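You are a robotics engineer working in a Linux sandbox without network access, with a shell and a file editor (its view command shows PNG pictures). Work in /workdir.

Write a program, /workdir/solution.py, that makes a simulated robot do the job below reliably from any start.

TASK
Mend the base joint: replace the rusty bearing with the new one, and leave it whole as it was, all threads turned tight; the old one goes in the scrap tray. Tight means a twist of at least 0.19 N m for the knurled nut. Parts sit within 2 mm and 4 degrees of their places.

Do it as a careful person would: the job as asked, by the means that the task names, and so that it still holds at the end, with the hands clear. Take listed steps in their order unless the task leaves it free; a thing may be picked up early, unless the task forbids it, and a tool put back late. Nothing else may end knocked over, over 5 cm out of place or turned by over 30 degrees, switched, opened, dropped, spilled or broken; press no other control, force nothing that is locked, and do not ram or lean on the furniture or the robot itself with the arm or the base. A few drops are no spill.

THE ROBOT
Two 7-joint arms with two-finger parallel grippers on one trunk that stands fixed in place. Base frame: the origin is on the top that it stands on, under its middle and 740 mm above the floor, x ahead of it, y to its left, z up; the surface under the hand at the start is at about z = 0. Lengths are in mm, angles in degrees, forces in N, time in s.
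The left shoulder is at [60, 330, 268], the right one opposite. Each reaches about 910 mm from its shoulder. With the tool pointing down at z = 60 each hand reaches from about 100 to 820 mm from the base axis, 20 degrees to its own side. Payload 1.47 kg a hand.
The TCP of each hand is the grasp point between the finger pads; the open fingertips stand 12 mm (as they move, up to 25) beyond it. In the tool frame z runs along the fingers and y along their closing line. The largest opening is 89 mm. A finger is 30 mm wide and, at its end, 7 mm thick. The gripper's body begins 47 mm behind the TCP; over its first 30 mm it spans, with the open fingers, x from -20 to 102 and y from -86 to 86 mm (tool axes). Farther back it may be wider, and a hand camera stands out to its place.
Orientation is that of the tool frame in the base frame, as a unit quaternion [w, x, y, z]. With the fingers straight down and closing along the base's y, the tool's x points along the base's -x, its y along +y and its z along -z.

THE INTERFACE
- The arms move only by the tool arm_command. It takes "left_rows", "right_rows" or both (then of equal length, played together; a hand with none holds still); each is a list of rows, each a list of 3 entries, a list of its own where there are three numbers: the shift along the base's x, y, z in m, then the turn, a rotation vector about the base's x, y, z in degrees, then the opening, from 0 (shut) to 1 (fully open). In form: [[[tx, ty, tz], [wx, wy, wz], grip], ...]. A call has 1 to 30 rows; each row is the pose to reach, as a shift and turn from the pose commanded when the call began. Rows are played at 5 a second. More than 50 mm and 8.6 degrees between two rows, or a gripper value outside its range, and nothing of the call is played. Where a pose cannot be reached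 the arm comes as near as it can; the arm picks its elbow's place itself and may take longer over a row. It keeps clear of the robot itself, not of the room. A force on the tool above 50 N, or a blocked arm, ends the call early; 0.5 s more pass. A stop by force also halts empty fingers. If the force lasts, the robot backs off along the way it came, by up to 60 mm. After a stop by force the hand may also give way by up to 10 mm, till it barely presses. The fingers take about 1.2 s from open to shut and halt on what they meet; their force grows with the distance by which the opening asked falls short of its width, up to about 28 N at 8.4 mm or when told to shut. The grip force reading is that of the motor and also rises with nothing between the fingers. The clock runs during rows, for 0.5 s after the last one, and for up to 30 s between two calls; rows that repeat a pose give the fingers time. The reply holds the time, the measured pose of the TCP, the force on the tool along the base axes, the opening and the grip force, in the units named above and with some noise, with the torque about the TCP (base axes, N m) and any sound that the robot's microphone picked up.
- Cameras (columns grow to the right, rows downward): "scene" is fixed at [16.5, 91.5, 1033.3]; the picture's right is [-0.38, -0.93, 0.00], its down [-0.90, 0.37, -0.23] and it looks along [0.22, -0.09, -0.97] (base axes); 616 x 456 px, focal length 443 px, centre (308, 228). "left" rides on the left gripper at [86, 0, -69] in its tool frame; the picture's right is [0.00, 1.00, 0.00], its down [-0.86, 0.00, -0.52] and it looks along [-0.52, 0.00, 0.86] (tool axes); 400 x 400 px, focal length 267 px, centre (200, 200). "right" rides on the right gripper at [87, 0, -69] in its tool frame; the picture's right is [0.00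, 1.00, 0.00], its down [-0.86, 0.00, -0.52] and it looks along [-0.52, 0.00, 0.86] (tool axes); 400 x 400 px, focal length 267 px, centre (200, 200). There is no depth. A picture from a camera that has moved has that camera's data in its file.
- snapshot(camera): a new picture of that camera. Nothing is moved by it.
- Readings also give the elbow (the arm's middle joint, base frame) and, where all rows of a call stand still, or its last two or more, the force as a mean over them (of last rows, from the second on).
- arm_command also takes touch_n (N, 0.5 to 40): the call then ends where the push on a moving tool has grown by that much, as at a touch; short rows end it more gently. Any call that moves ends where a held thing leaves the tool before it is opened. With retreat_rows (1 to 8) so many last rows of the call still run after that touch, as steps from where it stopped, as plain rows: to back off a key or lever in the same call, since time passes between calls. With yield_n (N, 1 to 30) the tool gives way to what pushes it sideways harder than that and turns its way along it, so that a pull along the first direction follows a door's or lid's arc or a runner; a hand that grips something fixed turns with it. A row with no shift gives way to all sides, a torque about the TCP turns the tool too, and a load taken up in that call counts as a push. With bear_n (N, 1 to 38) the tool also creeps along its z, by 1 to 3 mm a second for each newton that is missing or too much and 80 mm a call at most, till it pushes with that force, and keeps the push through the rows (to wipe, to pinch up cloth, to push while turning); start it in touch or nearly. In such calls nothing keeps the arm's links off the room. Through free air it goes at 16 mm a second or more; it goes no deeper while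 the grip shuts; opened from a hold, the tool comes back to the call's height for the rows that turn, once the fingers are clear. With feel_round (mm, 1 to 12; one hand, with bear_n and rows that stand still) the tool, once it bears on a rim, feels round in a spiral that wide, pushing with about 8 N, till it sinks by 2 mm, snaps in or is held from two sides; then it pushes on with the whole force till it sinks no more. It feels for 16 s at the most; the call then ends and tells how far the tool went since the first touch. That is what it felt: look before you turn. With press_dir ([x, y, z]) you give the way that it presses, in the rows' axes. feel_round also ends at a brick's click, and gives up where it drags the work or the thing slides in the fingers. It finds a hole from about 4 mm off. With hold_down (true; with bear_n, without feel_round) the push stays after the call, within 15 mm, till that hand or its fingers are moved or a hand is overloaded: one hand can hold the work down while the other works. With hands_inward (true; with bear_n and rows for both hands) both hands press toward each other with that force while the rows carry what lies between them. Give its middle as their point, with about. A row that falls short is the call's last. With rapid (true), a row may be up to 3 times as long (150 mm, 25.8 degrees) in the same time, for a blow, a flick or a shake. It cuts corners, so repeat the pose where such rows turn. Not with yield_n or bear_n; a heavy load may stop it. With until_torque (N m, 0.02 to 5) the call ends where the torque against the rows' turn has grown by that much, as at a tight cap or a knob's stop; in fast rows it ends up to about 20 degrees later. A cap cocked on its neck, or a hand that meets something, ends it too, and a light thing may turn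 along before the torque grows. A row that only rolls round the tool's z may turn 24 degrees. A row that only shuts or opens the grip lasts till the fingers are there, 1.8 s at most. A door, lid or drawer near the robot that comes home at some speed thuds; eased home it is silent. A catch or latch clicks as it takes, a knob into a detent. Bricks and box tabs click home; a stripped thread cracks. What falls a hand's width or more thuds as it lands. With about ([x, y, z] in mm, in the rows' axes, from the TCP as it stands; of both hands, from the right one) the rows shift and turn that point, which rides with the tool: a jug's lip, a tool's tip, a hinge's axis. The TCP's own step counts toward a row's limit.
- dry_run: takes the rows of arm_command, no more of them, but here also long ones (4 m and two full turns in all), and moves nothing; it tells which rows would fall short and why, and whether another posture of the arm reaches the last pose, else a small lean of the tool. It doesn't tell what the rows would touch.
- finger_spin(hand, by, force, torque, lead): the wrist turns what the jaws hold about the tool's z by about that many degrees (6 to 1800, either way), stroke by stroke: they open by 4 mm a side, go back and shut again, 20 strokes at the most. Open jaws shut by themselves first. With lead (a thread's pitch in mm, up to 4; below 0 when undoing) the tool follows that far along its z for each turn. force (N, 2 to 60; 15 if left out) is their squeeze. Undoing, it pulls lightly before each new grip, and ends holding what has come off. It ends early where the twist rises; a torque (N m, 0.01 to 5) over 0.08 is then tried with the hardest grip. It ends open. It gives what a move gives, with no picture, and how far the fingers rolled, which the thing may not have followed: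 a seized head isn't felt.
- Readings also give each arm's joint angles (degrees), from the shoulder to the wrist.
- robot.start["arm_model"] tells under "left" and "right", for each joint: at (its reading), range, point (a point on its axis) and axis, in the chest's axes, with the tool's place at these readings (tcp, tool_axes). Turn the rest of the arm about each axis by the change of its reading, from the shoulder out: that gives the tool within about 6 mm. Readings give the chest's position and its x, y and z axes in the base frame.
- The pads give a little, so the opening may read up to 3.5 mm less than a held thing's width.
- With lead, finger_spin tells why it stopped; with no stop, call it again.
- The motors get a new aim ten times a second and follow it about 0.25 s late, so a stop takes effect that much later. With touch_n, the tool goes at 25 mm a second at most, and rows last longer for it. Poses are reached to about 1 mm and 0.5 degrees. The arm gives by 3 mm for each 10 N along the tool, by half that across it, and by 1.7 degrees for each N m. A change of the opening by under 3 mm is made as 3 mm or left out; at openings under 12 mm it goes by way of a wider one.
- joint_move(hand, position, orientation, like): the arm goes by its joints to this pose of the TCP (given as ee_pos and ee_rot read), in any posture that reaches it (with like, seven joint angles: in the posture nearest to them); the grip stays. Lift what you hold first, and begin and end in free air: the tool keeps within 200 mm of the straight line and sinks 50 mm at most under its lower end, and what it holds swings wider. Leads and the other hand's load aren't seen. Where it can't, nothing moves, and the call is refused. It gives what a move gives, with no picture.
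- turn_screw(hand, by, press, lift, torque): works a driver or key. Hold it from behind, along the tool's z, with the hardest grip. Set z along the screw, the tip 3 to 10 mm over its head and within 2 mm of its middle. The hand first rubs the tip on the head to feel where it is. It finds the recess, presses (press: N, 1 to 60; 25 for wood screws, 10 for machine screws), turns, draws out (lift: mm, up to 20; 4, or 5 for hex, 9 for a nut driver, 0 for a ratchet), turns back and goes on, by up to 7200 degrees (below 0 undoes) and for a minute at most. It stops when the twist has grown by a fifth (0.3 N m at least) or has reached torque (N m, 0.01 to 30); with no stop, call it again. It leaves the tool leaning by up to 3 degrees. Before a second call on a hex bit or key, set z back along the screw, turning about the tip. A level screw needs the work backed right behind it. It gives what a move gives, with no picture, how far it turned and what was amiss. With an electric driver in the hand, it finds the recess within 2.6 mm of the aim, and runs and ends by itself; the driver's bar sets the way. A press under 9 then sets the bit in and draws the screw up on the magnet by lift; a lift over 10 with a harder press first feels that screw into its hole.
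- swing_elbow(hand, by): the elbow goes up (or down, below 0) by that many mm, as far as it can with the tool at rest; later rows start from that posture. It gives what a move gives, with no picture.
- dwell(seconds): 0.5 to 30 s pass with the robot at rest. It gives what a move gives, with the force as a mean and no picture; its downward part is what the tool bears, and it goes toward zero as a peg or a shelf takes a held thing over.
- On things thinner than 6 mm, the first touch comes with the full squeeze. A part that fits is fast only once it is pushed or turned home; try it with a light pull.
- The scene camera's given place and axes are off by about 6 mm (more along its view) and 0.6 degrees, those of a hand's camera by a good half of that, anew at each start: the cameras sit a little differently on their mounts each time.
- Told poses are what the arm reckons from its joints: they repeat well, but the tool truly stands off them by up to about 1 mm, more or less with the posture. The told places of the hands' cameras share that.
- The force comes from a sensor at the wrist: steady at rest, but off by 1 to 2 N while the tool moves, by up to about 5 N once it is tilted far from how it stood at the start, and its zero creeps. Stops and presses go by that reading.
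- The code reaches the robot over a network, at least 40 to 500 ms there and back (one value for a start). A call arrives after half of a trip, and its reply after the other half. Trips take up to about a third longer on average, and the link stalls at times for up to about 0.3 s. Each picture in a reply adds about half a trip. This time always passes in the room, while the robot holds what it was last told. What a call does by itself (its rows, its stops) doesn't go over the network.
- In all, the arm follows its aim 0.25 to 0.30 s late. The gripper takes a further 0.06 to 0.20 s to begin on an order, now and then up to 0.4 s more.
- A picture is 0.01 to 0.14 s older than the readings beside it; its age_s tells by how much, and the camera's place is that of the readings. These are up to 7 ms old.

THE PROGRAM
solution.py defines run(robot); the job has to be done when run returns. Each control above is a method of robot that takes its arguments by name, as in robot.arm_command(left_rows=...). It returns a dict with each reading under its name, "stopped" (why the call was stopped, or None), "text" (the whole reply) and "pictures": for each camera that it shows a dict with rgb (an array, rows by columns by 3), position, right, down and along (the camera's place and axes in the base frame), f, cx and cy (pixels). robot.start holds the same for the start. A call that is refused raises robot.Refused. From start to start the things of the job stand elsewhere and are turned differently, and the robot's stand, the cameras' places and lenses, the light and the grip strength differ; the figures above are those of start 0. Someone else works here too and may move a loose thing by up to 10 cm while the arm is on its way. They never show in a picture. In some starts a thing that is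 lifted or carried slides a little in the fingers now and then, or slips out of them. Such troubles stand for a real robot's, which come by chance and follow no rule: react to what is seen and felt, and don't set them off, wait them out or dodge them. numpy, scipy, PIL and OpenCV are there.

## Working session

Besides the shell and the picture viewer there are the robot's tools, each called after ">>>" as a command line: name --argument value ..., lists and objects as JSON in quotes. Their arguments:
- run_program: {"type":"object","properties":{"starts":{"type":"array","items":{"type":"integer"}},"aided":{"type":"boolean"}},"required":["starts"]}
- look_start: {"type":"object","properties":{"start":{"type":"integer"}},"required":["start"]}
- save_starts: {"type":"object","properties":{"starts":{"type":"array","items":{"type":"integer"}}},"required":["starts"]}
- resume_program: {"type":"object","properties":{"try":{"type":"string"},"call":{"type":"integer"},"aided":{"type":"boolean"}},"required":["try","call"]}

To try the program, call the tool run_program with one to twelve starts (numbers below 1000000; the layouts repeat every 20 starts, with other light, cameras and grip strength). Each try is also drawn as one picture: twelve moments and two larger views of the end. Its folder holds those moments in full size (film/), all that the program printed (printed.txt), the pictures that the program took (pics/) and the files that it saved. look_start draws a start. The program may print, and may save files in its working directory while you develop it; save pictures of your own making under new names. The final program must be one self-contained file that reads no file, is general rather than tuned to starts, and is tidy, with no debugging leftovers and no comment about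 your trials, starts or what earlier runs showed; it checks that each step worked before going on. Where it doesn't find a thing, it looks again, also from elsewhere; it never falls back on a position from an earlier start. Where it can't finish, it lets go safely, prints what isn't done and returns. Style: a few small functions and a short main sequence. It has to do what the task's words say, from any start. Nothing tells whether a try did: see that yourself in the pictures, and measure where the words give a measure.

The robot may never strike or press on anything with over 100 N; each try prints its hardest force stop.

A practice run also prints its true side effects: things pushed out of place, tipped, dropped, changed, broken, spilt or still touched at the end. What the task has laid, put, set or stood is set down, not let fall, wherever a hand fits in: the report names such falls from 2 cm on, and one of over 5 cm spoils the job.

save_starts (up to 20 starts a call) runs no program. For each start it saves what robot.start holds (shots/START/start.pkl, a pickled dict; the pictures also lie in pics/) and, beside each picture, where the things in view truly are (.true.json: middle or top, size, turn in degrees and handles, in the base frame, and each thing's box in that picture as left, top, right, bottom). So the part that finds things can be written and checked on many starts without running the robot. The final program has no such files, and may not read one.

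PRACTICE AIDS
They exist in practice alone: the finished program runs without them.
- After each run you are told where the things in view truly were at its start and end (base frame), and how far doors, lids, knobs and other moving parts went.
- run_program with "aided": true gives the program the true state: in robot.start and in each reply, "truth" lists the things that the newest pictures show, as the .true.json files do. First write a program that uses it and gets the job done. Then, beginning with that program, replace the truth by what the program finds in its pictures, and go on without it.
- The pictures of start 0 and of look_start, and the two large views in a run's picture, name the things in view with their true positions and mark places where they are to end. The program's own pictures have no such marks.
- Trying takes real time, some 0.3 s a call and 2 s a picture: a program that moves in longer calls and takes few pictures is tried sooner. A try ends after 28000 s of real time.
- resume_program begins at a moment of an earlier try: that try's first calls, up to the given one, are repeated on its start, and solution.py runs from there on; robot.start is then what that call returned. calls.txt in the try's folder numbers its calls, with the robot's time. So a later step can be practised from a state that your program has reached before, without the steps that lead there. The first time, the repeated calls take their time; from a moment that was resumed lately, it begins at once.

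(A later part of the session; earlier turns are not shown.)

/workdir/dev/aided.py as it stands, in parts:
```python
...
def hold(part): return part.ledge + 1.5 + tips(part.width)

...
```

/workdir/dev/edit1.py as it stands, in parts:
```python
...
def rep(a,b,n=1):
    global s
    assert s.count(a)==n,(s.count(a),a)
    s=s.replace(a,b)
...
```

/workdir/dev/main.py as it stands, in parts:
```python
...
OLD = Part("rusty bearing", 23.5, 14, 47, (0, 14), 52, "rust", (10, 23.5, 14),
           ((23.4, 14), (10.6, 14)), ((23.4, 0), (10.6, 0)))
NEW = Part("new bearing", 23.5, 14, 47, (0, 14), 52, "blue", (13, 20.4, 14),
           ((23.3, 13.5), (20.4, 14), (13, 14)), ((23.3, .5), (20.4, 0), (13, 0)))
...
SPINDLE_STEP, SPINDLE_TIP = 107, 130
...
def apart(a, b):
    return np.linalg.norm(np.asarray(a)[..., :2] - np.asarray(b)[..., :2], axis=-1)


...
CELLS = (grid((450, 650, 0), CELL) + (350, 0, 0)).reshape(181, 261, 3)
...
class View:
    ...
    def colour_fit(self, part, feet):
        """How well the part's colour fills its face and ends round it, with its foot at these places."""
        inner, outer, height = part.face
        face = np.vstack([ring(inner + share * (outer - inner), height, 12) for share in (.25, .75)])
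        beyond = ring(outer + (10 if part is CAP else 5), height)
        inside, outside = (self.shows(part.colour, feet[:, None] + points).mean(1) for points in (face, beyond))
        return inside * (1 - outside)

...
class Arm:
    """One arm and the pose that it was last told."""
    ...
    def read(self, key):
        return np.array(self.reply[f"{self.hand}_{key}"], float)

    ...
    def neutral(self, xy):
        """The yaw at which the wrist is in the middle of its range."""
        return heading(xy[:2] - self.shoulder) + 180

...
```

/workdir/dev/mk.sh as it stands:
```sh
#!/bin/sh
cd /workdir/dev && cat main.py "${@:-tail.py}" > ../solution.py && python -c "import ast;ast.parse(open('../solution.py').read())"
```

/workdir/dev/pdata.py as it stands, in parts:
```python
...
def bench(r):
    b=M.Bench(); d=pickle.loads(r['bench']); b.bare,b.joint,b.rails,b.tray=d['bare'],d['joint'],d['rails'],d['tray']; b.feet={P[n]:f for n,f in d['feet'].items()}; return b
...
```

```bash
cd /workdir; sed -n 1,480p dev/main.py
```

```text
"""Mend the base joint: strip the spindle, change the bearing and build the stack up again.

Lengths are in mm and angles in degrees, in the base frame unless said otherwise.
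"""
from dataclasses import dataclass
from functools import cache

import cv2
import numpy as np
from scipy.optimize import least_squares, minimize
from scipy.spatial.transform import Rotation


@dataclass(frozen=True)
class Part:
    """A round part. Heights count from its foot."""
    name: str
    radius: float
    height: float
    width: float    # diameter where the fingers take it
    band: tuple     # from what height to what height it has that diameter
    seat: float     # height of its foot above the table in the finished stack
    colour: str
    face: tuple     # inner radius, outer radius and height of its coloured face
    top: tuple      # radius and height of each edge that shows from above, the outermost first
    bottom: tuple   # the same from below


CAP = Part("dust cap", 9.5, 15, 19, (0, 12.5), 124, "red", (0, 7, 10),
           ((9.5, 12.5), (7.2, 15)), ((9.5, 0), (5.5, 0)))
NUT = Part("knurled nut", 18, 12, 35.5, (4, 12), 110.5, "steel", (5, 18, 12),
           ((17.6, 12), (5.2, 12)), ((17.6, 4), (9.3, 0), (5.2, 0)))
PLATE = Part("turntable plate", 50, 15, 49, (6, 15), 95, "black", (32, 50, 6),
             ((50, 6), (24.8, 15), (10.6, 15)), ((50, 0), (10.6, 0)))
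PULLEY = Part("toothed pulley", 43, 19, 47.5, (10, 19), 76, "orange", (24, 43, 10),
              ((43, 10.4), (24, 19), (10.4, 19)), ((43, 0), (10.4, 0)))
SPACER = Part("brass spacer", 14.5, 10, 29, (0, 10), 66, "brass", (10, 14.5, 10),
              ((14.4, 10), (10.4, 10)), ((14.4, 0), (10.4, 0)))
OLD = Part("rusty bearing", 23.5, 14, 47, (0, 14), 52, "rust", (10, 23.5, 14),
           ((23.4, 14), (10.6, 14)), ((23.4, 0), (10.6, 0)))
NEW = Part("new bearing", 23.5, 14, 47, (0, 14), 52, "blue", (13, 20.4, 14),
           ((23.3, 13.5), (20.4, 14), (13, 14)), ((23.3, .5), (20.4, 0), (13, 0)))
STACK = (SPACER, PULLEY, PLATE, NUT, CAP)
KEYED = (PULLEY, PLATE)     # flanged parts, whose turn about the spindle matters
RINGS = (SPACER, OLD, NEW)  # parts that are the same on both sides

# Bounds of red less green, green less blue and brightness, with the table taken as white.
COLOURS = {
    "table": ((-.022, -.018, .5), (.025, .04, 1.5)),
    "steel": ((-.05, -.11, .45), (.02, -.022, 3)),
    "black": ((-.06, -.12, 0), (.04, .02, .5)),
    "navy": ((-.18, -.45, 0), (-.02, -.12, .65)),
    "blue": ((-.3, -.6, .3), (-.07, -.2, 1.2)),
    "brass": ((0, .08, .25), (.2, .4, 2)),
    "red": ((.2, -.1, .1), (1, .03, 1.2)),
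    "orange": ((.2, .035, .2), (.7, .25, 1.2)),
    "rust": ((.04, -.03, .05), (.2, .06, .5)),
}
FULL = 88.9         # widest opening of the fingers
SPINDLE_STEP, SPINDLE_TIP = 107, 130
PALM = 84.5         # over the spindle, the palm keeps the TCP this high
TRAVEL = 185        # hand and load pass over the joint at this height
LOOKOUT = 300       # the hand passes over everything on the table at this height
RESTING = 600       # the idle hand waits at this height, clear of the other arm
TALL = 300          # height assumed for things that are not part of the job
STROKE = 120        # the wrist rolls this far to either side of its middle
TIGHT = .3          # N m, well over the twist that the task asks for
UP = np.array([0., 0., 1.])
SHOULDERS = np.array([(60., 330.), (60., -330.)])


class Setback(Exception):
    """A step went wrong in a way that another try may mend."""


class Failure(Exception):
    """The job cannot go on."""


# ---------------------------------------------------------------- geometry

def unit(angle):
    return np.stack([np.cos(np.radians(angle)), np.sin(np.radians(angle))], -1)


def heading(vector):
    return np.degrees(np.arctan2(vector[1], vector[0]))


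def wrap(angle, period=360):
    return (angle + period / 2) % period - period / 2


def apart(a, b):
    return np.linalg.norm(np.asarray(a)[..., :2] - np.asarray(b)[..., :2], axis=-1)


def normalised(vectors):
    return vectors / (np.linalg.norm(vectors, axis=-1, keepdims=True) + 1e-9)


def ring(radius, height, count=24, start=0):
    return np.c_[radius * unit(start + np.arange(count) * 360 / count), np.full(count, height)]


def grid(reach, step):
    """Offsets that fill a box; reach is its half size along x, y and z."""
    ticks = [step * np.arange(-(r // step), r // step + 1) for r in reach]
    return np.stack(np.meshgrid(*ticks, indexing="ij"), -1).reshape(-1, 3)


def climb(score, start, reach, step=1.):
    """The best place round start, and its score, from finer and finer grids."""
    for _ in range(3):
        places = start + grid(reach, step)
        scores = score(places)
        start, reach, step = places[scores.argmax()], np.sign(reach) * step * 1.01, step / 3
    return start, scores.max()


def edges(part, axis, sight):
    """Points on the edges of a part that show along sight, from its foot, and the way across the edge at each."""
    flank = normalised(np.cross(axis, sight))
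    radial = unit(np.arange(0, 360, 7.5)) @ np.array([flank, np.cross(axis, flank)])
    heights = np.linspace(part.bottom[0][1], part.top[0][1], 6)[:, None]
    points = [heights * axis + side * part.top[0][0] * flank for side in (-1, 1)]
    ways = [np.tile(axis, (12, 1))]
    for rims, facing in ((part.top, axis @ sight < 0), (part.bottom, axis @ sight > 0)):
        for radius, height in rims if facing else rims[:1]:
            shown = radial[facing | (radial @ sight < 0)]
            points.append(radius * shown + height * axis)
            ways.append(np.cross(axis, shown))
    return np.vstack(points), np.cross(np.vstack(ways), sight)


def attitude(yaw, lean):
    """The tool pointing down, its camera on the side away from yaw and raised by lean."""
    return Rotation.from_euler("ZY", [yaw, 180 + lean], degrees=True)


def fingertips(opening):
    """How far the fingertips stand beyond the TCP; they swing on an arc."""
    return np.sqrt(55 ** 2 - (opening / 2 - 9) ** 2) - 30


def up_in_tool(angle):
    """In the tool's axes, the direction that is upward when the tool leans by angle."""
    return attitude(0, angle).inv().apply(UP)


def resting_height(part, slant):
    """Height of a part's foot when it touches the ground with its axis at this slant."""
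    return max(r * abs(unit(slant)[1]) - h * unit(slant)[0] for r, h in part.top + part.bottom)


@cache
def best_hold(part, slant=0, lean=0, turn=0):
    """Where a part's foot should lie in the tool's axes: well between the pads, with the fingertips off the ground.

    The part's axis slants as a tool that leans by slant; the tool takes it at lean and sets it down turn further on.
    """
    tips, axis = fingertips(part.width), up_in_tool(lean - slant)
    feet = grid((25, 0, 30), .5) + tips * UP
    band = feet[:, None] + np.linspace(*part.band, 7)[:, None] * axis
    inset = np.clip(np.minimum(15 - abs(band[..., 0]), tips - band[..., 2]), 0, 6).mean(1)
    corners = np.array([(-15, 0, tips), (15, 0, tips)]) - feet[:, None]
    before, after = ((corners @ up_in_tool(lean + t)).min(1) + resting_height(part, slant + t) for t in (0, turn))
    if part in KEYED:
        before = np.minimum(before, (corners @ axis).min(1) - part.band[0])
    merit = inset - 10 * np.maximum(1.5 - before, 0) - .5 * np.maximum(1 - after, 0) - .02 * abs(band[:, 3, 0])
    return feet[(merit + .01 * feet[:, 2]).argmax()]


def grip_height(part):
    """Height of the TCP that takes the part from above in its place in the stack."""
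    return max(PALM, part.seat + best_hold(part)[2])


CELL = 5
CELLS = (grid((450, 650, 0), CELL) + (350, 0, 0)).reshape(181, 261, 3)


# ---------------------------------------------------------------- pictures

class View:
    """A picture and the place of its camera."""

    def __init__(self, picture, mount=np.zeros(6)):
        self.picture = picture
        self.rgb = picture["rgb"].astype(np.float32)
        self.set_mount(mount)
        red, green, blue = cv2.split(cv2.GaussianBlur(self.rgb, (0, 0), .7) / self.table_colour())
        total = red + green + blue + .05
        self.hues = np.dstack([(red - green) / total, (green - blue) / total, total / 3]).astype(np.float32)

    def set_mount(self, mount):
        """Correct the told camera by a shift and a turn in its own axes."""
        told = np.array([self.picture[key] for key in ("right", "down", "along")], float)
        self.origin = self.picture["position"] + mount[:3] @ told
        self.axes = Rotation.from_rotvec(mount[3:], degrees=True).as_matrix() @ told

    def table_colour(self):
        pixels = self.sample(self.rgb, CELLS[40:, 30:-30]).reshape(-1, 3)
        red, green, blue = pixels.T
        pale = (red > 90) & (green > blue + 3) & (blue > .65 * red) & (blue < 1.05 * red)
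        return np.median(pixels[pale], 0) if pale.sum() > 30 else np.array([200., 194., 172.])

    def pixels(self, points):
        local = (points - self.origin) @ self.axes.T
        centre = np.array([self.picture["cx"], self.picture["cy"]]) - .5
        return centre + self.picture["f"] * local[..., :2] / np.maximum(local[..., 2:], 1e-3)

    def sample(self, layer, points):
        """Values of an image where the points (rows by columns by 3) show, zero outside it."""
        return cv2.remap(layer, self.pixels(points).astype(np.float32), None, cv2.INTER_LINEAR)

    def sees(self, points):
        within = abs(self.pixels(points) - (self.picture["cx"], self.picture["cy"])) < self.picture["cy"] - 15
        return within.all(-1) & (apart(points, self.origin) < 470)

    def shows(self, colour, points):
        return self.sample(cv2.inRange(self.hues, *COLOURS[colour]), points) / 255

    def joint_fit(self, places):
        """How much each place looks like the whole joint: red cap, black plate and navy base."""
        cap, plate, base = (self.shows(colour, places[:, None] + points).mean(1) for colour, points in (
            ("red", ring(4, 134, 6)), ("black", ring(40, 101)), ("navy", ring(85, 8))))
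        return cap * plate * np.minimum(base / .2, 1)

    def colour_fit(self, part, feet):
        """How well the part's colour fills its face and ends round it, with its foot at these places."""
        inner, outer, height = part.face
        face = np.vstack([ring(inner + share * (outer - inner), height, 12) for share in (.25, .75)])
        beyond = ring(outer + (10 if part is CAP else 5), height)
        inside, outside = (self.shows(part.colour, feet[:, None] + points).mean(1) for points in (face, beyond))
        return inside * (1 - outside)

    def patch_fit(self, part, places):
        """How well a patch of the part's colour, in whatever pose, lies on each of these places and ends round it."""
        disc = part.radius * np.sqrt(np.arange(.5, 36) / 36)[:, None] * unit(137.5 * np.arange(36))
        points, fits = np.vstack([np.c_[disc, np.zeros(36)], ring(part.radius + 9, 0, 18)]), []
        for height in (.6 * part.height,) if part in KEYED else (.6 * part.height, 1.5 * part.radius):
            colours = (part.colour, "steel") if part is NEW else (part.colour,)
            shown = np.max([self.shows(colour, places[:, None] + points + height * UP) for colour in colours], 0)
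            fits.append(shown[:, :36].mean(1) * (1 - shown[:, 36:].mean(1)) ** 3)
        return np.max(fits, 0)

    def edge_fit(self, part, feet, axis=UP, gap=.8):
        """How much the picture changes across the part's edges, with its foot at these places."""
        points, across = edges(part, axis, normalised(feet.mean(0) + axis * part.height / 2 - self.origin))
        inside, outside = (self.sample(self.rgb, feet[:, None] + points + d * normalised(across)) for d in (-gap, gap))
        change = np.linalg.norm(inside - outside, axis=-1) * (inside.any(-1) & outside.any(-1))
        return np.average(change / (change + 25), 1, np.linalg.norm(across, axis=1))

    def screw_fit(self, places):
        """How much each place looks like a bright screw head on a dark ground."""
        head, ground = (self.sample(self.rgb, places[:, None] + ring(r, 0, 12))[..., 0] for r in (2.3, 4.3))
        return (head - ground).mean(1) - (head - ground).std(1) / 2

    def locate(self, part, foot, reach, axis=UP):
        """The foot of a part within reach of a place, or None if it is not there."""
        foot, sharpness = climb(lambda feet: self.edge_fit(part, feet, axis), foot, reach)
        return foot if sharpness > .35 and (axis[2] < .9 or self.colour_fit(part, foot[None])[0] > .3) else None

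    def mark_angle(self, part, foot, near=0, span=90):
        """Direction of the plate's white line or of the pulley's pins, within span of near."""
        angles = near + np.arange(-span, span, .5)
        radii, height, side, layer = ((np.arange(30, 49), 6, 3.5, self.hues[..., 2].copy()) if part is PLATE else
                                      (np.arange(16, 18.1, .5), 21.5, 4.5, -self.hues[..., 0]))
        line = np.r_[radii, -radii][:, None] * unit(angles)[:, None]
        level = np.full(line.shape[:2], height)
        left, middle, right = (self.sample(layer, foot + np.dstack([line + s * unit(angles + 90)[:, None], level]))
                               for s in (side, 0, -side))
        ridge = np.maximum(middle - np.maximum(left, right), 0).mean(1)
        off = wrap(angles - angles[ridge.argmax()], 180)
        return angles[ridge.argmax()] + np.average(off, weights=ridge * (abs(off) < 9) + 1e-9)


def find_joint(views):
    """Roughly where the spindle stands, or None."""
    places = CELLS[30:, 45:-45].reshape(-1, 3)
    scores = np.max([view.joint_fit(places) for view in views], 0)
    return places[scores.argmax(), :2] if scores.max() > .35 else None


def find_tray(views):
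    """Middle, size and direction of the red scrap tray, or None."""
    red = np.any([view.shows("red", CELLS + 11 * UP) > .5 for view in views], 0)
    _, labels = cv2.connectedComponents(red.astype(np.uint8))
    for label in np.flatnonzero(np.bincount(labels[red]) * CELL ** 2 > 5000):
        middle, size, angle = cv2.minAreaRect(CELLS[labels == label][:, :2].astype(np.float32))
        if 70 < min(size) and max(size) < 160:
            return np.array(middle), np.array(size), angle
    return None


def find_pose(views, part, place):
    """The foot and the axis of a part that lies anyhow at about this place, or None."""
    def sharpness(middles, axis, gap=.8):
        return np.mean([view.edge_fit(part, middles - axis * part.height / 2, axis, gap) for view in views], 0)

    def refine(middle, axis):
        fit = minimize(lambda pose: -sharpness(pose[None, :3], normalised(pose[3:]))[0], np.zeros(6),
                       method="Nelder-Mead", options={"xatol": .1, "fatol": .001, "initial_simplex":
                                                      np.r_[middle, axis * part.radius] + 1.5 * np.eye(7, 6)})
        return -fit.fun, fit.x[:3], normalised(fit.x[3:])

    guesses = []
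    for tilt in (0, 15, 30) + (55, 90) * (place[2] < 5) + (160, 180) * (part in (NUT, CAP)):
        for axis in ring(unit(tilt)[1], unit(tilt)[0], 1 + int(23 * unit(tilt)[1])):
            middles = place + UP * (resting_height(part, tilt) + axis[2] * part.height / 2) + grid((10, 10, 4), 2)
            scores = sharpness(middles, axis, 1.5)
            guesses.append((scores.max(), middles[scores.argmax()], axis))
    guesses.sort(key=lambda guess: -guess[0])
    score, middle, axis = max((refine(*guess[1:]) for guess in guesses[:8]), key=lambda fit: fit[0])
    if apart(axis, UP) * part.radius < 2.5:
        axis = UP * np.sign(axis[2])
    return (middle - axis * part.height / 2, axis) if score > .53 else None


def calibrate(views, joint):
    """The camera's mounting error, the spindle's place and the plate's direction, from the plate's screws."""
    def screws(fit):
        return ring(40, 102.6, 6, fit[8] + 30) + (*fit[6:8], 0)

    def misfit(fit):
        for view in views:
            view.set_mount(fit[:6])
        errors = [view.pixels(screws(fit)[k]) - pixel for view, k, pixel in seen]
        return np.r_[np.ravel(errors) / .3, fit[:6] / (5, 5, 5, .4, .4, .4)]

    foot = np.r_[joint, PLATE.seat]
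    shifts = [climb(lambda p: view.edge_fit(PLATE, p, gap=2), foot, (20, 20, 0), 2)[0] - foot for view in views]
    line = heading(sum(unit(2 * view.mark_angle(PLATE, foot + shift)) for view, shift in zip(views, shifts))) / 2
    fit = np.r_[np.zeros(6), joint, line]
    for reach in (5, 2):
        seen = []
        for view, shift in zip(views, shifts):
            found = [climb(view.screw_fit, screw + shift, (reach, reach, 0), .5) for screw in screws(fit)]
            seen += [(view, k, view.pixels(place)) for k, (place, score) in enumerate(found) if score > 12]
        if len(seen) < 3 * len(views):
            raise Setback("the plate's screws do not show")
        fit, shifts = least_squares(misfit, fit, loss="soft_l1").x, np.zeros((len(views), 3))
    if np.median(abs(misfit(fit))) > 2:
        raise Setback("the pictures of the plate disagree")
    return fit[:6], fit[6:8], fit[8]


# ---------------------------------------------------------------- the table top

def box(middle, size, angle):
    """The cells inside a rectangle."""
    offsets = (CELLS[..., :2] - middle) @ np.array([unit(angle), unit(angle + 90)]).T
    return (abs(offsets) < np.divide(size, 2)).all(-1)


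def depth(mask):
    """Each cell's distance from the edge of a mask, negative outside it."""
    inside, outside = (cv2.distanceTransform(m.astype(np.uint8), cv2.DIST_L2, 5) for m in (mask, ~mask))
    return CELL * np.clip(inside - outside, -200, 200)


def bulk(mask, size):
    """A mask without the patches that are narrower than size."""
    return cv2.morphologyEx(mask.astype(np.uint8), cv2.MORPH_OPEN, np.ones((size // CELL,) * 2)) > 0


def at(layer, points):
    cells = np.rint((np.asarray(points)[..., :2] - CELLS[0, 0, :2]) / CELL).astype(int)
    cells = np.clip(cells, 0, np.subtract(layer.shape, 1))
    return layer[cells[..., 0], cells[..., 1]]


class Bench:
    """What has been seen of the table and the things on it."""

    def __init__(self):
        self.bare = np.zeros(CELLS.shape[:2], bool)
        self.joint = self.rails = self.tray = None
        self.feet = {}

    def learn(self, view):
        self.bare |= bulk(view.shows("table", CELLS) > .8, 15)

    def heights(self, without=None, unknown=15):
        """A height map. Where the table was never seen bare, a small patch counts as unknown high, a wide one as tall."""
        taken = ~self.bare & ~box(self.joint, (240, 140), self.rails)
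        layers = [(box(self.joint, (220, 122), self.rails), 10), (box(self.joint, (100, 100), self.rails), 31),
                  (apart(CELLS, self.joint) < 4, SPINDLE_STEP)]
        layers += [(apart(CELLS, column) < 70, TALL) for column in (*SHOULDERS, (0, 0))]
        if self.tray:
            middle, size, angle = self.tray
            taken &= ~box(middle, size + 60, angle)
            layers += [(box(middle, size + 8, angle) & ~box(middle, size - 8, angle), 22), (box(*self.tray), 4)]
        for part, foot in self.feet.items():
            taken &= apart(CELLS, foot) > part.radius + 20
            if part is not without:
                layers.append((apart(CELLS, foot) < part.radius + 3, foot[2] + part.height))
        return np.max([mask * height for mask, height in layers + [(taken, unknown), (bulk(taken, 75), TALL)]], 0)

    def room(self):
        """Each cell's distance inside the outline of the table."""
        outline = np.zeros(self.bare.shape, np.uint8)
        count, labels = cv2.connectedComponents(bulk(self.bare, 45).astype(np.uint8))
        if count > 1:
            cells = np.argwhere(labels == 1 + np.bincount(labels.ravel())[1:].argmax())
            cv2.fillConvexPoly(outline, cv2.convexHull(cells[:, ::-1].astype(np.int32)), 1)
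        return depth(outline > 0)

    def free_spot(self, arm, part, near):
        """The bare place nearest to near where the arm can set the part down."""
        heights, span = self.heights(part), apart(CELLS, arm.shoulder)
        spare = np.minimum.reduce([depth(heights == 0) - max(part.radius + 25, part.width / 2 + 45),
                                   depth(heights < 65) - 105, span - 260, 560 - span, CELLS[..., 0] - 150,
                                   apart(CELLS, arm.shoulder * (1, -1)) - 280])
        cost = apart(CELLS, near) + 30 * np.maximum(-spare, 0)
        return CELLS.reshape(-1, 3)[cost.argmin()]

    def crowding(self, part, foot, ways):
        """For each way to bring the open hand to a part's place: 0 if it has ample room, about 1 where it touches."""
        side, tips, heights = part.width / 2 + 12, fingertips(part.width), self.heights(part)
        outline = [(x, s * side, tips, 12) for x in (-15, 0, 15) for s in (-1, 1)]
        outline += [(x, s * y, -47, 30) for x, y in ((0, side + 45), (60, 20), (102, 20)) for s in (-1, 1)]
        outline = np.array(outline + [(-45, 0, -80, 30), (-45, 0, -150, 30), (0, 0, -250, 100)])
        points = np.array([foot + attitude(way.yaw, way.lean).apply(outline[:, :3] - way.hold) for way in ways])
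        room = np.full(points.shape[:2], np.inf)
        for level in np.unique(heights[heights > 0]):
            room = np.where(points[..., 2] < level, np.minimum(room, at(depth(heights < level), points)), room)
        return (np.maximum(1 - room / outline[:, 3], 0) ** 2).sum(1)

    def patches(self, views, part):
        """Places on the table and on what stands there, and how much each looks to bear the part."""
        heights = self.heights(part, unknown=0)
        places = (CELLS + UP * heights[..., None])[(heights < TALL) & (self.room() > 0)]
        total, count = np.zeros(len(places)), np.ones(len(places))
        for view in views:
            seen = view.sees(places)
            if seen.any():
                total[seen] += view.patch_fit(part, places[seen])
                count += seen
        return places, total / count


# ---------------------------------------------------------------- the arms

@dataclass
class Way:
    """A way to hold a part at its place."""
    yaw: float
    lean: float
    hold: np.ndarray    # the part's foot in the tool's axes
    slant: float = 0    # the part's axis slants as a tool with this lean
    turn: float = 0     # the change of lean that is to bring the part upright, or nearer to it
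    cost: float = 0

    def tcp(self, foot):
        return foot - attitude(self.yaw, self.lean).apply(self.hold)


def ways_to_take(part, axis, neutral, prefer):
    """Ways to close the fingers on a diameter of a part. Those that leave it more upright cost less."""
    if abs(axis[2]) == 1:
        choices = [(neutral + roll, slant) for roll in range(-STROKE, STROKE + 1, 15)
                   for slant in ((0,) if axis[2] > 0 else (180, -180))]
    else:
        tilt = round(np.degrees(np.arccos(axis[2])))
        choices = [(neutral + wrap(heading(side * axis) - neutral), side * tilt) for side in (1, -1)]
    for yaw, slant in choices:
        most = 62 if abs(slant) > 135 else 45
        for lean in {-20, 0, 20, most, int(np.clip(slant, -20, most))}:
            turn = int(np.clip(lean - slant, -20, most)) - lean
            cost = abs(slant + turn) / 60 + .3 * (lean != slant) + abs(lean) / 500 + abs(yaw - prefer) / 1000
            yield Way(yaw, lean, best_hold(part, slant, lean, turn), slant, turn, cost)


class Arm:
    """One arm and the pose that it was last told."""

    def __init__(self, robot, hand):
        self.robot, self.hand, self.reply = robot, hand, robot.start
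```

```bash
cd /workdir; sed -n 480,1100p dev/main.py
```

```text
        self.robot, self.hand, self.reply = robot, hand, robot.start
        model = robot.start["arm_model"][hand]
        self.shoulder = SHOULDERS[int(hand == "right")]
        self.aim, self.lean, self.opening = self.read("ee_pos"), 0, FULL
        self.yaw = self.neutral(self.aim) + self.read("joint angles")[6] * np.sign(model["axis"][6][2])
        self.yaw += self.twist()[2]
        self.mount = np.zeros(6)    # error of the camera's told place
        self.axis = None            # the spindle, as this arm reckons
        self.load = None            # the part that it carries
        self.way = None             # how it took that part
        self.mark = 0               # direction of the load's line or pins, less the yaw

    def read(self, key):
        return np.array(self.reply[f"{self.hand}_{key}"], float)

    def twist(self):
        measured = Rotation.from_quat(np.roll(self.read("ee_rot"), -1))
        return (measured * attitude(self.yaw, self.lean).inv()).as_rotvec(degrees=True)

    def neutral(self, xy):
        """The yaw at which the wrist is in the middle of its range."""
        return heading(xy[:2] - self.shoulder) + 180

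    def within(self, xy):
        """The nearest place over which the hand can point straight down."""
        span = apart(xy, self.shoulder)
        return self.shoulder + (xy[:2] - self.shoulder) * np.clip(span, 220, 640) / span

    def holds(self, part):
        return abs(self.read("opening") - part.width) < 4

    def rows(self, poses):
        """Rows for poses given as x, y, z, yaw and lean."""
        back = attitude(self.yaw, self.lean).inv()
        return [[((pose[:3] - self.aim) / 1000).tolist(), (attitude(*pose[3:]) * back).as_rotvec(degrees=True).tolist(),
                 self.opening / FULL] for pose in poses]

    def path(self, start, goal, step, roll):
        """Poses from start to goal, on a line that bends round the arm's own column."""
        line = np.linspace(start, goal, 100)
        span = apart(line, self.shoulder)
        line[:, :2] = self.shoulder + (line[:, :2] - self.shoulder) * np.maximum(
            1, min(span[0], span[-1], 250) / span)[:, None]
        moves = np.diff(line, axis=0)
        rows = np.r_[0, np.cumsum(np.maximum(np.linalg.norm(moves[:, :3], axis=1) / step,
                                             np.linalg.norm(moves[:, 3:], axis=1) / roll) + 1e-9)]
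        marks = np.linspace(0, rows[-1], max(1, int(np.ceil(rows[-1] - 1e-3))) + 1)[1:]
        return np.array([np.interp(marks, rows, column) for column in line.T]).T

    def can_reach(self, point, yaw, lean):
        start, above = np.r_[self.aim, self.yaw, self.lean], np.r_[point[:2], TRAVEL, yaw, lean]
        poses = np.vstack([self.path(start, above, 150, 45), np.r_[point, yaw, lean]])
        return "every row" in self.robot.dry_run(**{f"{self.hand}_rows": self.rows(poses)})["text"]

    def command(self, rows, **stop):
        self.reply = self.robot.arm_command(**{f"{self.hand}_rows": rows}, **stop)

    def go(self, xy=None, z=None, yaw=None, lean=None, opening=None, step=40, roll=8, **stop):
        """Move; False if the touch or torque in stop ended the move early."""
        goal = np.r_[self.aim[:2] if xy is None else xy[:2], self.aim[2] if z is None else z,
                     self.yaw if yaw is None else yaw, self.lean if lean is None else lean]
        self.opening = self.opening if opening is None else min(opening, FULL)
        poses = self.path(np.r_[self.aim, self.yaw, self.lean], goal, step, roll)
        for first in range(0, len(poses), 30):
            chunk = poses[first:first + 30]
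            self.command(self.rows(chunk), **stop)
            text, stopped = self.reply["text"], self.reply["stopped"]
            if "on the row's line" in text:
                self.aim = np.r_[self.aim[:2], self.read("ee_pos")[2]]
                return False
            if stopped or "out of reach" in text:
                self.adopt_measured_pose(chunk)
                if "torque grew" in text:
                    return False
                raise Setback(f"the {self.hand} arm did not get there ({stopped or 'out of reach'})")
            self.aim, (self.yaw, self.lean) = chunk[-1, :3], chunk[-1, 3:]
        if self.load and not self.holds(self.load):
            raise Setback(f"the {self.load.name} slipped out of the fingers")
        return True

    def adopt_measured_pose(self, poses):
        """Carry on from where a move along these poses was cut short, with the tool set straight again."""
        errors = []
        for self.yaw, self.lean in poses[:, 3:]:
            errors.append(np.linalg.norm(self.twist()))
        self.aim, (self.yaw, self.lean) = self.read("ee_pos"), poses[np.argmin(errors), 3:]
        self.yaw += self.twist()[2]
        self.command([[[0, 0, 0], np.clip(-self.twist(), -4, 4).tolist(), self.opening / FULL]])

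    def over(self, xy, yaw=None, lean=0, z=TRAVEL, opening=None):
        """Rise, and go over a place; without a yaw, the wrist keeps its roll. A strong lean is made on the spot."""
        if yaw is None:
            yaw = self.neutral(xy) + np.clip(self.yaw - self.neutral(self.aim), -90, 90)
        level = max(z, min(self.aim[2], LOOKOUT))
        if self.aim[2] < min(z, LOOKOUT) - 5 or self.lean > 20:
            self.go(z=min(level, LOOKOUT), lean=min(self.lean, 20))
        self.go(xy, level, yaw, min(lean, 20), opening, step=35)
        if level > z + 1 or lean > 20:
            self.go(z=z, lean=lean)

    def untangle(self):
        """If leaning has left the arm in an odd posture, rise and bring it back to the usual one."""
        if self.lean <= 20 and abs(self.read("joint angles")[6] - self.yaw + self.neutral(self.aim)) < 50:
            return
        rise = np.linspace(0, max(LOOKOUT - self.aim[2], 0) / 1000, 9)
        self.command([[[0, 0, z], [0, 0, 0], self.opening / FULL] for z in rise])
        self.aim = np.r_[self.within(self.aim), LOOKOUT + 80]
        self.yaw, self.lean = self.neutral(self.aim), 0
        self.reply = self.robot.joint_move(
            hand=self.hand, position=self.aim.tolist(), like=[180 - self.yaw, -20, 0, 70, 0, 90, 0],
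            orientation=np.roll(attitude(self.yaw, 0).as_quat(), 1).tolist())

    def grip(self, part):
        self.go(opening=0)
        return self.holds(part)

    def release(self, part):
        self.load = None
        self.go(opening=part.width + 13)

    def look(self):
        self.reply = {**self.reply, **self.robot.snapshot(camera=self.hand)}
        self.aim = (self.aim + self.read("ee_pos")) / 2    # keeps small errors from adding up
        return View(self.reply["pictures"][self.hand], self.mount)


# ---------------------------------------------------------------- the job

class Job:
    def __init__(self, robot):
        self.robot, self.bench = robot, Bench()
        self.arms = [Arm(robot, "left"), Arm(robot, "right")]
        self.main = self.arm = None     # the arm nearest to the joint, and the one at work
        self.marks = {}                 # direction of the plate's line and the pulley's pins
        self.astray = set()             # parts that may not stand upright where they were last seen
        self.examined = []              # where the part that is wanted has been looked for closely

    def rest(self, arm, work):
        """Draw an arm back, as far from the work as the room over the table allows."""
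        room = self.bench.room()
        spots = [arm.shoulder + 230 * unit(angle) for angle in range(-70, 71, 10)]
        ahead = arm.shoulder + (230, 0)
        spot = max([ahead] + [spot for spot in spots if at(room, spot) > 110], key=lambda spot: apart(spot, work))
        arm.over(spot, arm.neutral(spot), z=RESTING, opening=FULL)

    def use(self, *places):
        """Put the arm to work that best reaches these places."""
        def cost(arm):
            spans = [apart(place, arm.shoulder) for place in places]
            misses = [not nearest < span < 690 or apart(place, arm.shoulder * (1, -1)) < 230
                      for place, span, nearest in zip(places, spans, (110, 200))]
            return arm.axis is None, misses, max(spans) - 120 * (arm is self.main)
        return self.switch(min(self.arms, key=cost), places[0])

    def switch(self, arm, work):
        if arm is not self.arm:
            self.rest(self.arms[1 - self.arms.index(arm)], work)
            self.arm = arm
        return arm

    def look_round(self, xy, z, count):
        """Views from over a place, with the wrist rolled to several sides."""
        arm, views = self.arm, []
        xy = arm.within(xy)
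        yaws = sorted(arm.neutral(xy) + np.linspace(-STROKE, STROKE, count), reverse=arm.yaw > arm.neutral(arm.aim))
        arm.over(xy, yaws[0], z=z, opening=FULL)
        for yaw in yaws:
            arm.go(yaw=yaw, roll=20)
            views.append(arm.look())
        return views

    def search(self, name, detect, near):
        """Look round from one place after another until detect finds something in the views."""
        places = [p for p in grid((200, 400, 0), 200)[:, :2] + (300, 0) if p[0] > 200]
        for place in [near] + sorted(places, key=lambda p: apart(p, near)):
            if place is near or apart(place, (200, 0)) < 250 or at(self.bench.room(), place) > 110:
                self.use(place)
                views = self.look_round(place, LOOKOUT, 4)
                for view in views:
                    self.bench.learn(view)
                found = detect(views)
                if found is not None:
                    return found
        raise Failure(f"the {name} is nowhere to be seen")

    def examine(self, part, views):
        """Look closely at the likeliest places in the views; gives the part's foot and axis, or None."""
        bench = self.bench
        places, scores = bench.patches(views, part)
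        scores *= np.where(at(depth(bench.heights(part, unknown=0) == 0), places) > 15, 1, .35)
        for _ in range(3):
            odds = scores * .3 ** sum(apart(places, place) < part.radius + 15 for place in self.examined)
            if odds.max() < .04:
                break
            place = places[odds.argmax()]
            self.examined.append(place)
            self.use(place)
            close = [view for view in self.look_round(place, 220, 4) if view.sees(place)]
            nearby, fits = bench.patches(close, part)
            fits *= apart(nearby, place) < 40
            place = nearby[(fits > .8 * fits.max()) & (nearby[:, 2] == nearby[fits.argmax(), 2])]
            pose = find_pose(close, part, place.mean(0)) if fits.max() > .1 else None
            if pose:
                return pose

    def find(self, part):
        """The foot and the axis of a part: as it was left or, if it has gone astray, from a search."""
        foot, axis = self.bench.feet.get(part, self.bench.joint), UP
        if part in self.astray:
            foot, axis = self.search(part.name, lambda views: self.examine(part, views), foot)
        self.bench.feet[part] = foot
        return foot, axis

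    def calibrate_arm(self, arm):
        """Calibrate an arm's camera on the joint, from a high and a low round of views."""
        bench = self.bench
        self.switch(arm, bench.joint)
        for offset in grid((15, 15, 0), 15)[4::2, :2]:
            try:
                views = [view for z in (LOOKOUT, 175) for view in self.look_round(bench.joint + offset, z, 3)]
                arm.mount, arm.axis, bench.rails = calibrate(views, bench.joint)
            except Setback as setback:
                print(f"Trying again: {setback}.")
                continue
            bench.joint = arm.axis
            return views
        if arm is self.main:
            raise Failure("the joint cannot be measured")
        return []

    def survey(self):
        """Find the joint, the tray and the new bearing, and map the table round them."""
        bench = self.bench
        joint = find_joint([View(picture) for picture in self.robot.start["pictures"].values()])
        bench.joint = self.search("joint", find_joint, np.array([300., 0.]) if joint is None else joint)
        other, self.main = sorted(self.arms, key=lambda arm: -apart(arm.shoulder, bench.joint))
        views = self.calibrate_arm(other) + self.calibrate_arm(self.main)
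        for view in views:
            bench.learn(view)
        bench.feet = {part: np.r_[bench.joint, part.seat] for part in (OLD, *STACK)}
        self.marks = {part: bench.rails for part in KEYED}
        bench.tray = find_tray(views) or self.search("scrap tray", find_tray, bench.joint)
        self.astray = {NEW}
        if self.find(NEW)[1][2] == 1:
            self.astray, self.examined = set(), []

    def square_yaw(self):
        """The yaw over the spindle at which the fingers close along the rails."""
        neutral = self.arm.neutral(self.arm.axis)
        return neutral + wrap(self.bench.rails + 90 - neutral, 180)

    def approach(self, part, foot, ways):
        """Go over a place on the table in the best of these ways that the arm can reach."""
        arm = self.arm
        stretched_wrist = [way.lean > 20 and abs(way.yaw - arm.neutral(foot)) < 60 for way in ways]
        costs = 2 * self.bench.crowding(part, foot, ways) + [way.cost for way in ways] + stretched_wrist
        for way in (ways[k] for k in costs.argsort()):
            if arm.can_reach(way.tcp(foot), way.yaw, way.lean):
                arm.over(way.tcp(foot), way.yaw, way.lean, opening=None if arm.load else part.width + 18)
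                return way
        raise Setback(f"the {arm.hand} hand cannot reach the place of the {part.name}")

    def lift(self, part, way, z):
        """Raise the gripped part till the TCP is at z, unless something holds it back."""
        arm = self.arm
        arm.load, arm.way, arm.mark = part, way, self.marks.get(part, 0) - arm.yaw
        if not arm.go(z=z, touch_n=15):
            arm.release(part)
            raise Setback(f"the {part.name} is stuck")
        self.examined = []

    def take_off(self, part, foot, goal):
        """Take a part off the spindle."""
        arm = self.use(foot, goal)
        z = max(PALM, foot[2] + best_hold(part)[2])
        arm.over(arm.axis + foot[:2] - self.bench.joint, self.square_yaw(), opening=part.width + 16)
        arm.go(z=z, touch_n=6)
        if arm.aim[2] > z + 5 or not arm.grip(part):
            raise Setback(f"the fingers missed the {part.name}")
        hold = (arm.aim[2] - foot[2]) * UP
        if part is NUT:
            self.unscrew()
        self.lift(part, Way(arm.yaw, 0, hold), TRAVEL)

    def unscrew(self):
        """Undo the nut until a light pull lifts it."""
        arm = self.arm
        z, neutral = arm.aim[2] + .5, arm.neutral(arm.axis)
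        for _ in range(14):
            arm.release(NUT)
            arm.go(z=z, yaw=neutral - STROKE, roll=23)
            if not arm.grip(NUT):
                break
            z += 1
            arm.go(z=z + .7, yaw=neutral + STROKE, roll=20)
            if arm.go(z=z + 7, step=1.5, touch_n=7):
                return
            arm.go(z=z)
        raise Setback("the nut does not come off")

    def pick_up(self, part, foot, axis, goal):
        """Take a loose part, however it lies."""
        arm = self.use(foot, goal)
        neutral = arm.neutral(foot)
        prefer = neutral + wrap(self.marks[part] + 90 - neutral, 180) if part in KEYED else neutral
        way = self.approach(part, foot, list(ways_to_take(part, axis, neutral, prefer)))
        if not arm.go(z=way.tcp(foot)[2] + 55, touch_n=6):
            raise Setback(f"something is in the way to the {part.name}")
        view = arm.look()
        foot = view.locate(part, foot, (10, 10, 0), axis)
        if foot is None:
            raise Setback(f"the {part.name} has been moved")
        self.bench.feet[part] = foot
        if part in KEYED:
            self.marks[part] = view.mark_angle(part, foot, self.marks[part])
        point = way.tcp(foot)
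        arm.go(point)
        arm.go(z=point[2], touch_n=5)
        if arm.aim[2] > point[2] + 3 or not arm.grip(part):
            raise Setback(f"the fingers missed the {part.name}")
        way.hold = attitude(way.yaw, way.lean).inv().apply(foot - np.r_[point[:2], arm.aim[2]])
        self.lift(part, way, point[2] + 20)

    def set_down(self, part, place):
        """Set the carried part on the table or in the tray, as upright as the hand can; gives a view of it."""
        arm, took = self.arm, self.arm.way
        rolls = np.arange(-STROKE, STROKE + 1, 15) + arm.neutral(place)
        foot = place + UP * resting_height(part, took.slant + took.turn)
        way = self.approach(part, foot, [Way(yaw, took.lean + took.turn, took.hold, cost=abs(yaw - arm.yaw) / 1000)
                                         for yaw in rolls])
        arm.go(z=way.tcp(foot)[2] + 30)
        arm.go(z=way.tcp(foot)[2] - 4, touch_n=3)
        self.bench.feet[part], self.marks[part] = place, arm.mark + arm.yaw
        arm.release(part)
        arm.over(place, arm.yaw, z=130)
        view = arm.look()
        foot = view.locate(part, place, (12, 12, 0))
        if foot is None or abs(took.slant + took.turn) > 45:
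            raise Setback(f"the {part.name} does not stand upright where it was set down")
        self.bench.feet[part] = foot
        self.astray.discard(part)
        return view

    def park(self, part, near=None):
        self.set_down(part, self.bench.free_spot(self.arm, part, self.bench.joint if near is None else near))

    def scrap(self, part):
        arm, bench = self.arm, self.bench
        arm.over(bench.tray[0] - 35 * unit(arm.neutral(bench.tray[0])), arm.neutral(bench.tray[0]), z=TRAVEL)
        tray = find_tray([arm.look()])
        if tray is None:
            self.park(part)
            bench.tray = self.search("scrap tray", find_tray, bench.tray[0])
            raise Setback("the scrap tray has been moved")
        bench.tray = tray
        view = self.set_down(part, np.r_[tray[0], 4])
        if view.shows("red", bench.feet[part] + ring(part.radius + 8, 0)[None]).mean() < .6:
            raise Setback(f"the {part.name} is not in the tray")

    def thread_on(self, part, z):
        """Lower the carried part over the spindle till the TCP is at z; where it catches, try close by."""
        arm = self.arm
        yaw, shifts = arm.yaw, np.vstack([np.zeros((2, 3)), ring(.7, 0, 6), ring(1.4, 0, 8)])[:, :2]
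        twists = np.resize([0, 0, 2, -2, 4, -4, 6, -6], len(shifts)) * (part is PLATE)
        arm.go(z=SPINDLE_TIP + arm.way.hold[2] + 6)
        for shift, twist in zip(shifts, twists):
            arm.go(arm.axis + shift, yaw=yaw + twist)
            arm.go(z=max(PALM, z - 5), touch_n=14 if part is CAP else 7)
            if arm.aim[2] < z + (3.5 if part is NUT else 2.5):
                return
            arm.go(z=arm.aim[2] + 4)
        raise Setback(f"the {part.name} does not go on to the spindle")

    def fit(self, part):
        """Put the carried part in its place in the stack."""
        arm, bench = self.arm, self.bench
        yaw = self.square_yaw()
        if part in KEYED:
            target = self.marks[PULLEY] if part is PLATE else bench.rails
            roll = wrap(target - arm.mark - arm.neutral(arm.axis))
            yaw = arm.neutral(arm.axis) + (roll if abs(roll) < 150 else wrap(roll, 180))
        arm.over(arm.axis, yaw)
        view = arm.look()
        below = arm.way.hold[2]
        expected = arm.read("ee_pos") - below * UP
        foot, sharpness = climb(lambda feet: view.edge_fit(part, feet), expected, (0, 0, 12), .5)
        if sharpness < .3 or abs(foot[2] - expected[2]) > 2.8:
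            raise Setback(f"the {part.name} has shifted in the fingers")
        if part is PLATE:
            arm.go(yaw=yaw + wrap(target - view.mark_angle(part, foot, target), 180))
        self.thread_on(part, max(PALM, part.seat + below + (10 if part is NUT else 0)))
        bench.feet[part] = np.r_[arm.axis, part.seat]
        arm.release(part)
        if part is NUT:
            self.screw_down()
        if part is CAP:
            self.press_cap()
        self.check_seat(part)

    def check_seat(self, part):
        """See that the part sits in its place; turn the pulley or the plate square to the rails."""
        arm, rails = self.arm, self.bench.rails
        for last in (False, False, False, True):
            arm.over(arm.axis, self.square_yaw())
            view = arm.look()
            foot, sharpness = climb(lambda feet: view.edge_fit(part, feet), np.r_[arm.axis, part.seat + 4], (0, 0, 6), .5)
            coloured = view.shows(part.colour, foot + ring(np.mean(part.face[:2]), part.face[2])[None]).mean()
            if sharpness < .42 or coloured < .35 or foot[2] > part.seat + 3.5:
                raise Setback(f"the {part.name} does not sit in its place")
            if part not in KEYED:
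                return
            self.marks[part] = view.mark_angle(part, foot, rails, 40)
            if abs(self.marks[part] - rails) < 1.5 or last:
                return
            arm.go(z=grip_height(part), touch_n=6)
            arm.grip(part)
            arm.go(yaw=arm.yaw + rails - self.marks[part])
            arm.release(part)

    def screw_down(self):
        """Run the nut down its thread and turn it tight."""
        arm = self.arm
        z, neutral = arm.aim[2], arm.neutral(arm.axis)
        lowest = grip_height(NUT)
        arm.go(arm.axis)
        for stroke in range(14):
            arm.go(z=z, yaw=neutral + STROKE, roll=23)
            if not arm.grip(NUT):
                raise Setback("the nut is not on the spindle")
            z = max(z - 1, lowest)
            running = arm.go(z=z - 1, yaw=neutral - STROKE, roll=20 if stroke < 8 else 8, until_torque=.15)
            arm.release(NUT)
            if not running:
                break
        if running or stroke < 6:
            raise Setback("the nut does not run down its thread")
        arm.go(arm.axis)
        arm.go(z=lowest, yaw=neutral + STROKE, roll=23)
        zero, twist = arm.read("torque")[2], 0
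        arm.grip(NUT)
        while twist < TIGHT and arm.yaw > neutral - 30:
            arm.go(yaw=arm.yaw - 4)
            twist = max(twist, arm.read("torque")[2] - zero)
        arm.release(NUT)
        if twist < .23:
            raise Setback("the nut does not get tight")

    def press_cap(self):
        """Push the cap home with the shut fingertips."""
        arm = self.arm
        z = CAP.seat + CAP.height + fingertips(0)
        arm.over(arm.axis, arm.yaw, opening=0)
        arm.go(z=z + 8)
        arm.go(z=z - 14, touch_n=18)
        home = abs(arm.aim[2] - z) < 2.5
        arm.go(z=TRAVEL)
        arm.go(opening=50)
        if not home:
            raise Setback("the cap has not snapped home")

    def clear_hand(self):
        """After a setback: set down what the working hand still carries, or else open it."""
        arm, part = self.arm, self.arm.load
        if part and arm.holds(part):
            arm.untangle()
            self.park(part)
            return
        if part:
            self.bench.feet[part], self.marks[part], arm.load = np.r_[arm.aim[:2], 0], arm.mark + arm.yaw, None
        arm.go(opening=arm.read("opening") + 12)
        arm.untangle()

    def move(self, part, goal, deliver):
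        """Take a part from wherever it is and deliver it, trying again after setbacks."""
        for _ in range(12):
            try:
                if part in self.astray:
                    self.clear_hand()
                foot, axis = self.find(part)
                if apart(foot, self.bench.joint) < 9:
                    self.take_off(part, foot, goal)
                else:
                    self.pick_up(part, foot, axis, goal)
                arm = self.arm
                if not (arm.way.lean or arm.way.slant or apart(arm.within(goal), goal) > 50):
                    deliver(part)
                    return
                self.park(part, goal)
                arm.untangle()
            except Setback as setback:
                print(f"Trying again: {setback}.")
                self.astray.add(part)
        raise Failure(f"the {part.name} could not be put in its place")

    def withdraw(self):
        """Let go of everything and draw the working arm back."""
        for _ in range(3):
            try:
                self.clear_hand()
                self.rest(self.arm, self.arm.aim)
                return
            except Setback as setback:
                print(f"Trying again: {setback}.")


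def run(robot):
    job = Job(robot)
    try:
        job.survey()
        joint = job.bench.joint
        for part in reversed(STACK):
            job.move(part, joint, job.park)
        job.move(OLD, job.bench.tray[0], job.scrap)
        for part in (NEW, *STACK):
            job.move(part, joint, job.fit)
        print("The joint is mended.")
    except (Setback, Failure, robot.Refused) as trouble:
        print(f"The joint is not mended: {trouble}.")
    job.withdraw()
```

```bash
cd /workdir/dev; cat edit1.py; cat > /tmp/e.py <<'EOF'
exec(open('edit1.py').read())
rep("sharpness > .35 and (axis[2] < .9 or self.colour_fit(part, foot[None])[0] > .3)", "sharpness > .48 and (axis[2] < .9 or self.colour_fit(part, foot[None])[0] > .45)")
rep("if sharpness < .3 or abs(foot[2] - expected[2]) > 2.8", "if sharpness < .45 or abs(foot[2] - expected[2]) > 2.8")
rep("if sharpness < .42 or coloured < .35", "if sharpness < .45 or coloured < .4")
rep("""(apart(CELLS, self.joint) < 4, SPINDLE_STEP)]""", """(apart(CELLS, self.joint) < 18, OLD.seat), (apart(CELLS, self.joint) < 4, SPINDLE_STEP)]""")
open('main.py','w').write(s)
EOF
python /tmp/e.py; grep -n "def find\b" -A45 main_v1.py | head -80
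```

```text
s=open('main.py').read()
def rep(a,b,n=1):
    global s
    assert s.count(a)==n,(s.count(a),a)
    s=s.replace(a,b)
def block(start,end,new):
    global s
    i=s.index(start); j=s.index(end,i)
    s=s[:i]+new+s[j:]
606:    def find(self, part):
607-        """Look for a loose part where it last was, and then all round."""
608-        last = self.bench.feet[part]
609-        arm = self.use(last)
610-        arm.over(arm.within(last), opening=FULL)
611-        foot = self.bench.spot([arm.look()], part)
612-        if foot is None:
613-            foot = self.search(part.name, lambda views: self.bench.spot(views, part), last)
614-        self.bench.feet[part] = foot
615-        return foot
616-
617-    def pick_up(self, part, goal):
618-        foot = self.find(part)
619-        arm = self.use(foot, goal)
620-        prefer = self.square_yaw() + self.marks[part] - self.bench.rails if part in (PLATE, PULLEY) else arm.neutral(foot)
621-        self.approach(part, foot, prefer, (0, -20) if apart(foot, arm.shoulder) > 185 else (-20,))
622-        if not arm.go(z=grasp_point(part, foot, arm.yaw, arm.lean)[2] + 55, touch_n=6):
623-            raise Setback(f"something is in the way to the {part.name}")
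624-        view = arm.look()
625-        foot = view.locate(part, foot, (10, 10, 0))
626-        if foot is None:
627-            raise Setback(f"the {part.name} has been moved")
628-        self.bench.feet[part] = foot
629-        if part in (PLATE, PULLEY):
630-            self.marks[part] = view.mark_angle(part, foot, self.marks[part])
631-        point = grasp_point(part, foot, arm.yaw, arm.lean)
632-        arm.go(point[:2])
633-        arm.go(z=point[2], touch_n=5)
634-        if arm.aim[2] > point[2] + 2.5 or not arm.grip(part):
635-            raise Setback(f"the fingers missed the {part.name}")
636-        self.lift(part)
637-
638-    def set_down(self, part, foot):
639-        """Set the carried part on the table or in the tray, and see that it stands there."""
640-        arm = self.arm
641-        self.approach(part, foot, arm.yaw, (arm.lean,))
642-        arm.go(z=foot[2] + arm.below + 45)
643-        arm.go(z=foot[2] + arm.below - 4, touch_n=3)
644-        if not arm.holds(part):
645-            raise Setback(f"the {part.name} slipped out of the fingers")
646-        self.bench.feet[part], self.marks[part] = foot, arm.mark + arm.yaw
647-        arm.release(part)
648-        arm.go(z=130)
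649-        foot = arm.look().locate(part, foot, (12, 12, 0))
650-        if foot is None:
651-            raise Setback(f"the {part.name} is not where it was set down")
```

```bash
cd /workdir/dev; cat > tail.py <<'EOF'


# ---- development logging
INJECT = globals().get("INJECT")
_run = run
def run(robot):
    import sys, pickle, traceback, inspect, time
    global find_pose
    np.set_printoptions(precision=1, suppress=True, linewidth=200)
    real = sys.stdout; sys.stdout = open("out.txt", "w", buffering=1); LOG = []; T = {}
    def frames():
        f = sys._getframe(2)
        while f: yield f; f = f.f_back
    def who():
        names = [f.f_code.co_name for f in frames()]
        return "/".join([n for n in names if n not in ("run", "_run", "move", "w", "<lambda>", "go", "look", "<listcomp>", "<module>")][:3])
    def partname():
        for f in frames():
            if f.f_code.co_name == "move": return f.f_locals["part"].name
        return "new bearing"
    def true(name):
        t = [t for t in T.get("truth") or [] if t["name"] == name]
        return f"{t[0]['centre']} yaw {t[0]['yaw']} tilt {t[0]['tilt']}" if t else ""
    look0, go0, reach0, pose0, unt0 = Arm.look, Arm.go, Arm.can_reach, find_pose, Arm.untangle
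    def look(self):
        v = look0(self); tr = T["truth"] = self.reply.get("truth")
        LOG.append(dict(tag=who() + ":" + partname(), hand=self.hand, pic=v.picture, truth=tr, pos=self.read("ee_pos"), yaw=self.yaw, lean=self.lean, mount=self.mount, axis=self.axis, below=self.way.hold[2] if self.way else 0, opening=float(self.read("opening")), time=self.reply["time"]))
        print(f"   look#{len(LOG) - 1} {LOG[-1]['tag']} at {self.read('ee_pos')}", true(partname()))
        return v
    def go(self, *a, **k):
        err = None
        if INJECT: INJECT(self, who(), partname(), a, k)
        try: r = go0(self, *a, **k)
        except Setback as e: err = r = e
        heard = [l for l in self.reply["text"].split("\n") if l.startswith("heard") or "out of reach" in l]
        j = self.read("joint angles"); odd = abs(j[6] - self.yaw + self.neutral(self.aim)) > 50
        if err or heard or odd or "touch_n" in k or "until_torque" in k or k.get("opening") == 0 or "screw" in who():
            print(f"   go {self.reply['time']:.0f} {self.hand[0]} {who()} {k.get('touch_n', '')} -> {r} pos {self.read('ee_pos')} d {(self.read('ee_pos') - self.aim)[:2]} yaw {self.yaw - self.neutral(self.aim):.0f} lean {self.lean:.0f} F {self.read('ft_force')} T {self.read('torque')[2]:.2f} open {self.read('opening')} {'ODD ' + str(j) if odd else ''} {' '.join(heard)[:200]}")
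        if err: raise err
        return r
    def can_reach(self, *a):
        r = reach0(self, *a)
        if not r: print("   dry no", a[0], round(a[1] - self.neutral(a[0])), a[2])
        return r
    def untangle(self):
        j = self.read("joint angles"); t = self.reply["time"]; unt0(self)
        if self.reply["time"] != t: print("   untangled", j, "->", self.read("joint angles"), self.read("ee_pos"), self.reply["stopped"])
    def find_pose(views, part, place):
        t = time.process_time(); r = pose0(views, part, place)
        print(f"   pose {part.name} near {place} {len(views)} views ->", r and (r[0], np.round(r[1], 2).tolist()), "true", true(part.name), f"{time.process_time() - t:.0f}s")
        return r
    Arm.look, Arm.go, Arm.can_reach, Arm.untangle = look, go, can_reach, untangle
    def wrapm(name):
        f = getattr(Job, name)
        def w(self, *a):
            T["job"] = self
            print(f"{name} {[getattr(x, 'name', getattr(x, '__name__', x)) for x in a if not isinstance(x, list)]} t={self.arm.reply['time'] if self.arm else 0}")
            r = f(self, *a)
            if name == "survey": print("  ", [(a.hand, a.mount, a.axis) for a in self.arms], self.bench.rails, self.bench.tray, self.bench.feet[NEW])
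            if name == "find": print("   found", r)
            if name == "approach": print("   way", round(r.yaw - self.arm.neutral(a[1])), r.lean, r.slant, r.turn, r.hold)
            return r
        setattr(Job, name, w)
    for n in ("survey", "move", "search", "examine", "find", "set_down", "clear_hand", "approach"): wrapm(n)
    try: _run(robot)
    except Exception: traceback.print_exc(file=sys.stdout)
    finally:
        pickle.dump(LOG, open("log.pkl", "wb")); sys.stdout.close(); sys.stdout = real
        print("".join(l for l in open("out.txt") if l.startswith(("Try", "The j", "Trace")))[-700:])
EOF
./mk.sh
```

```text
(no output)
```

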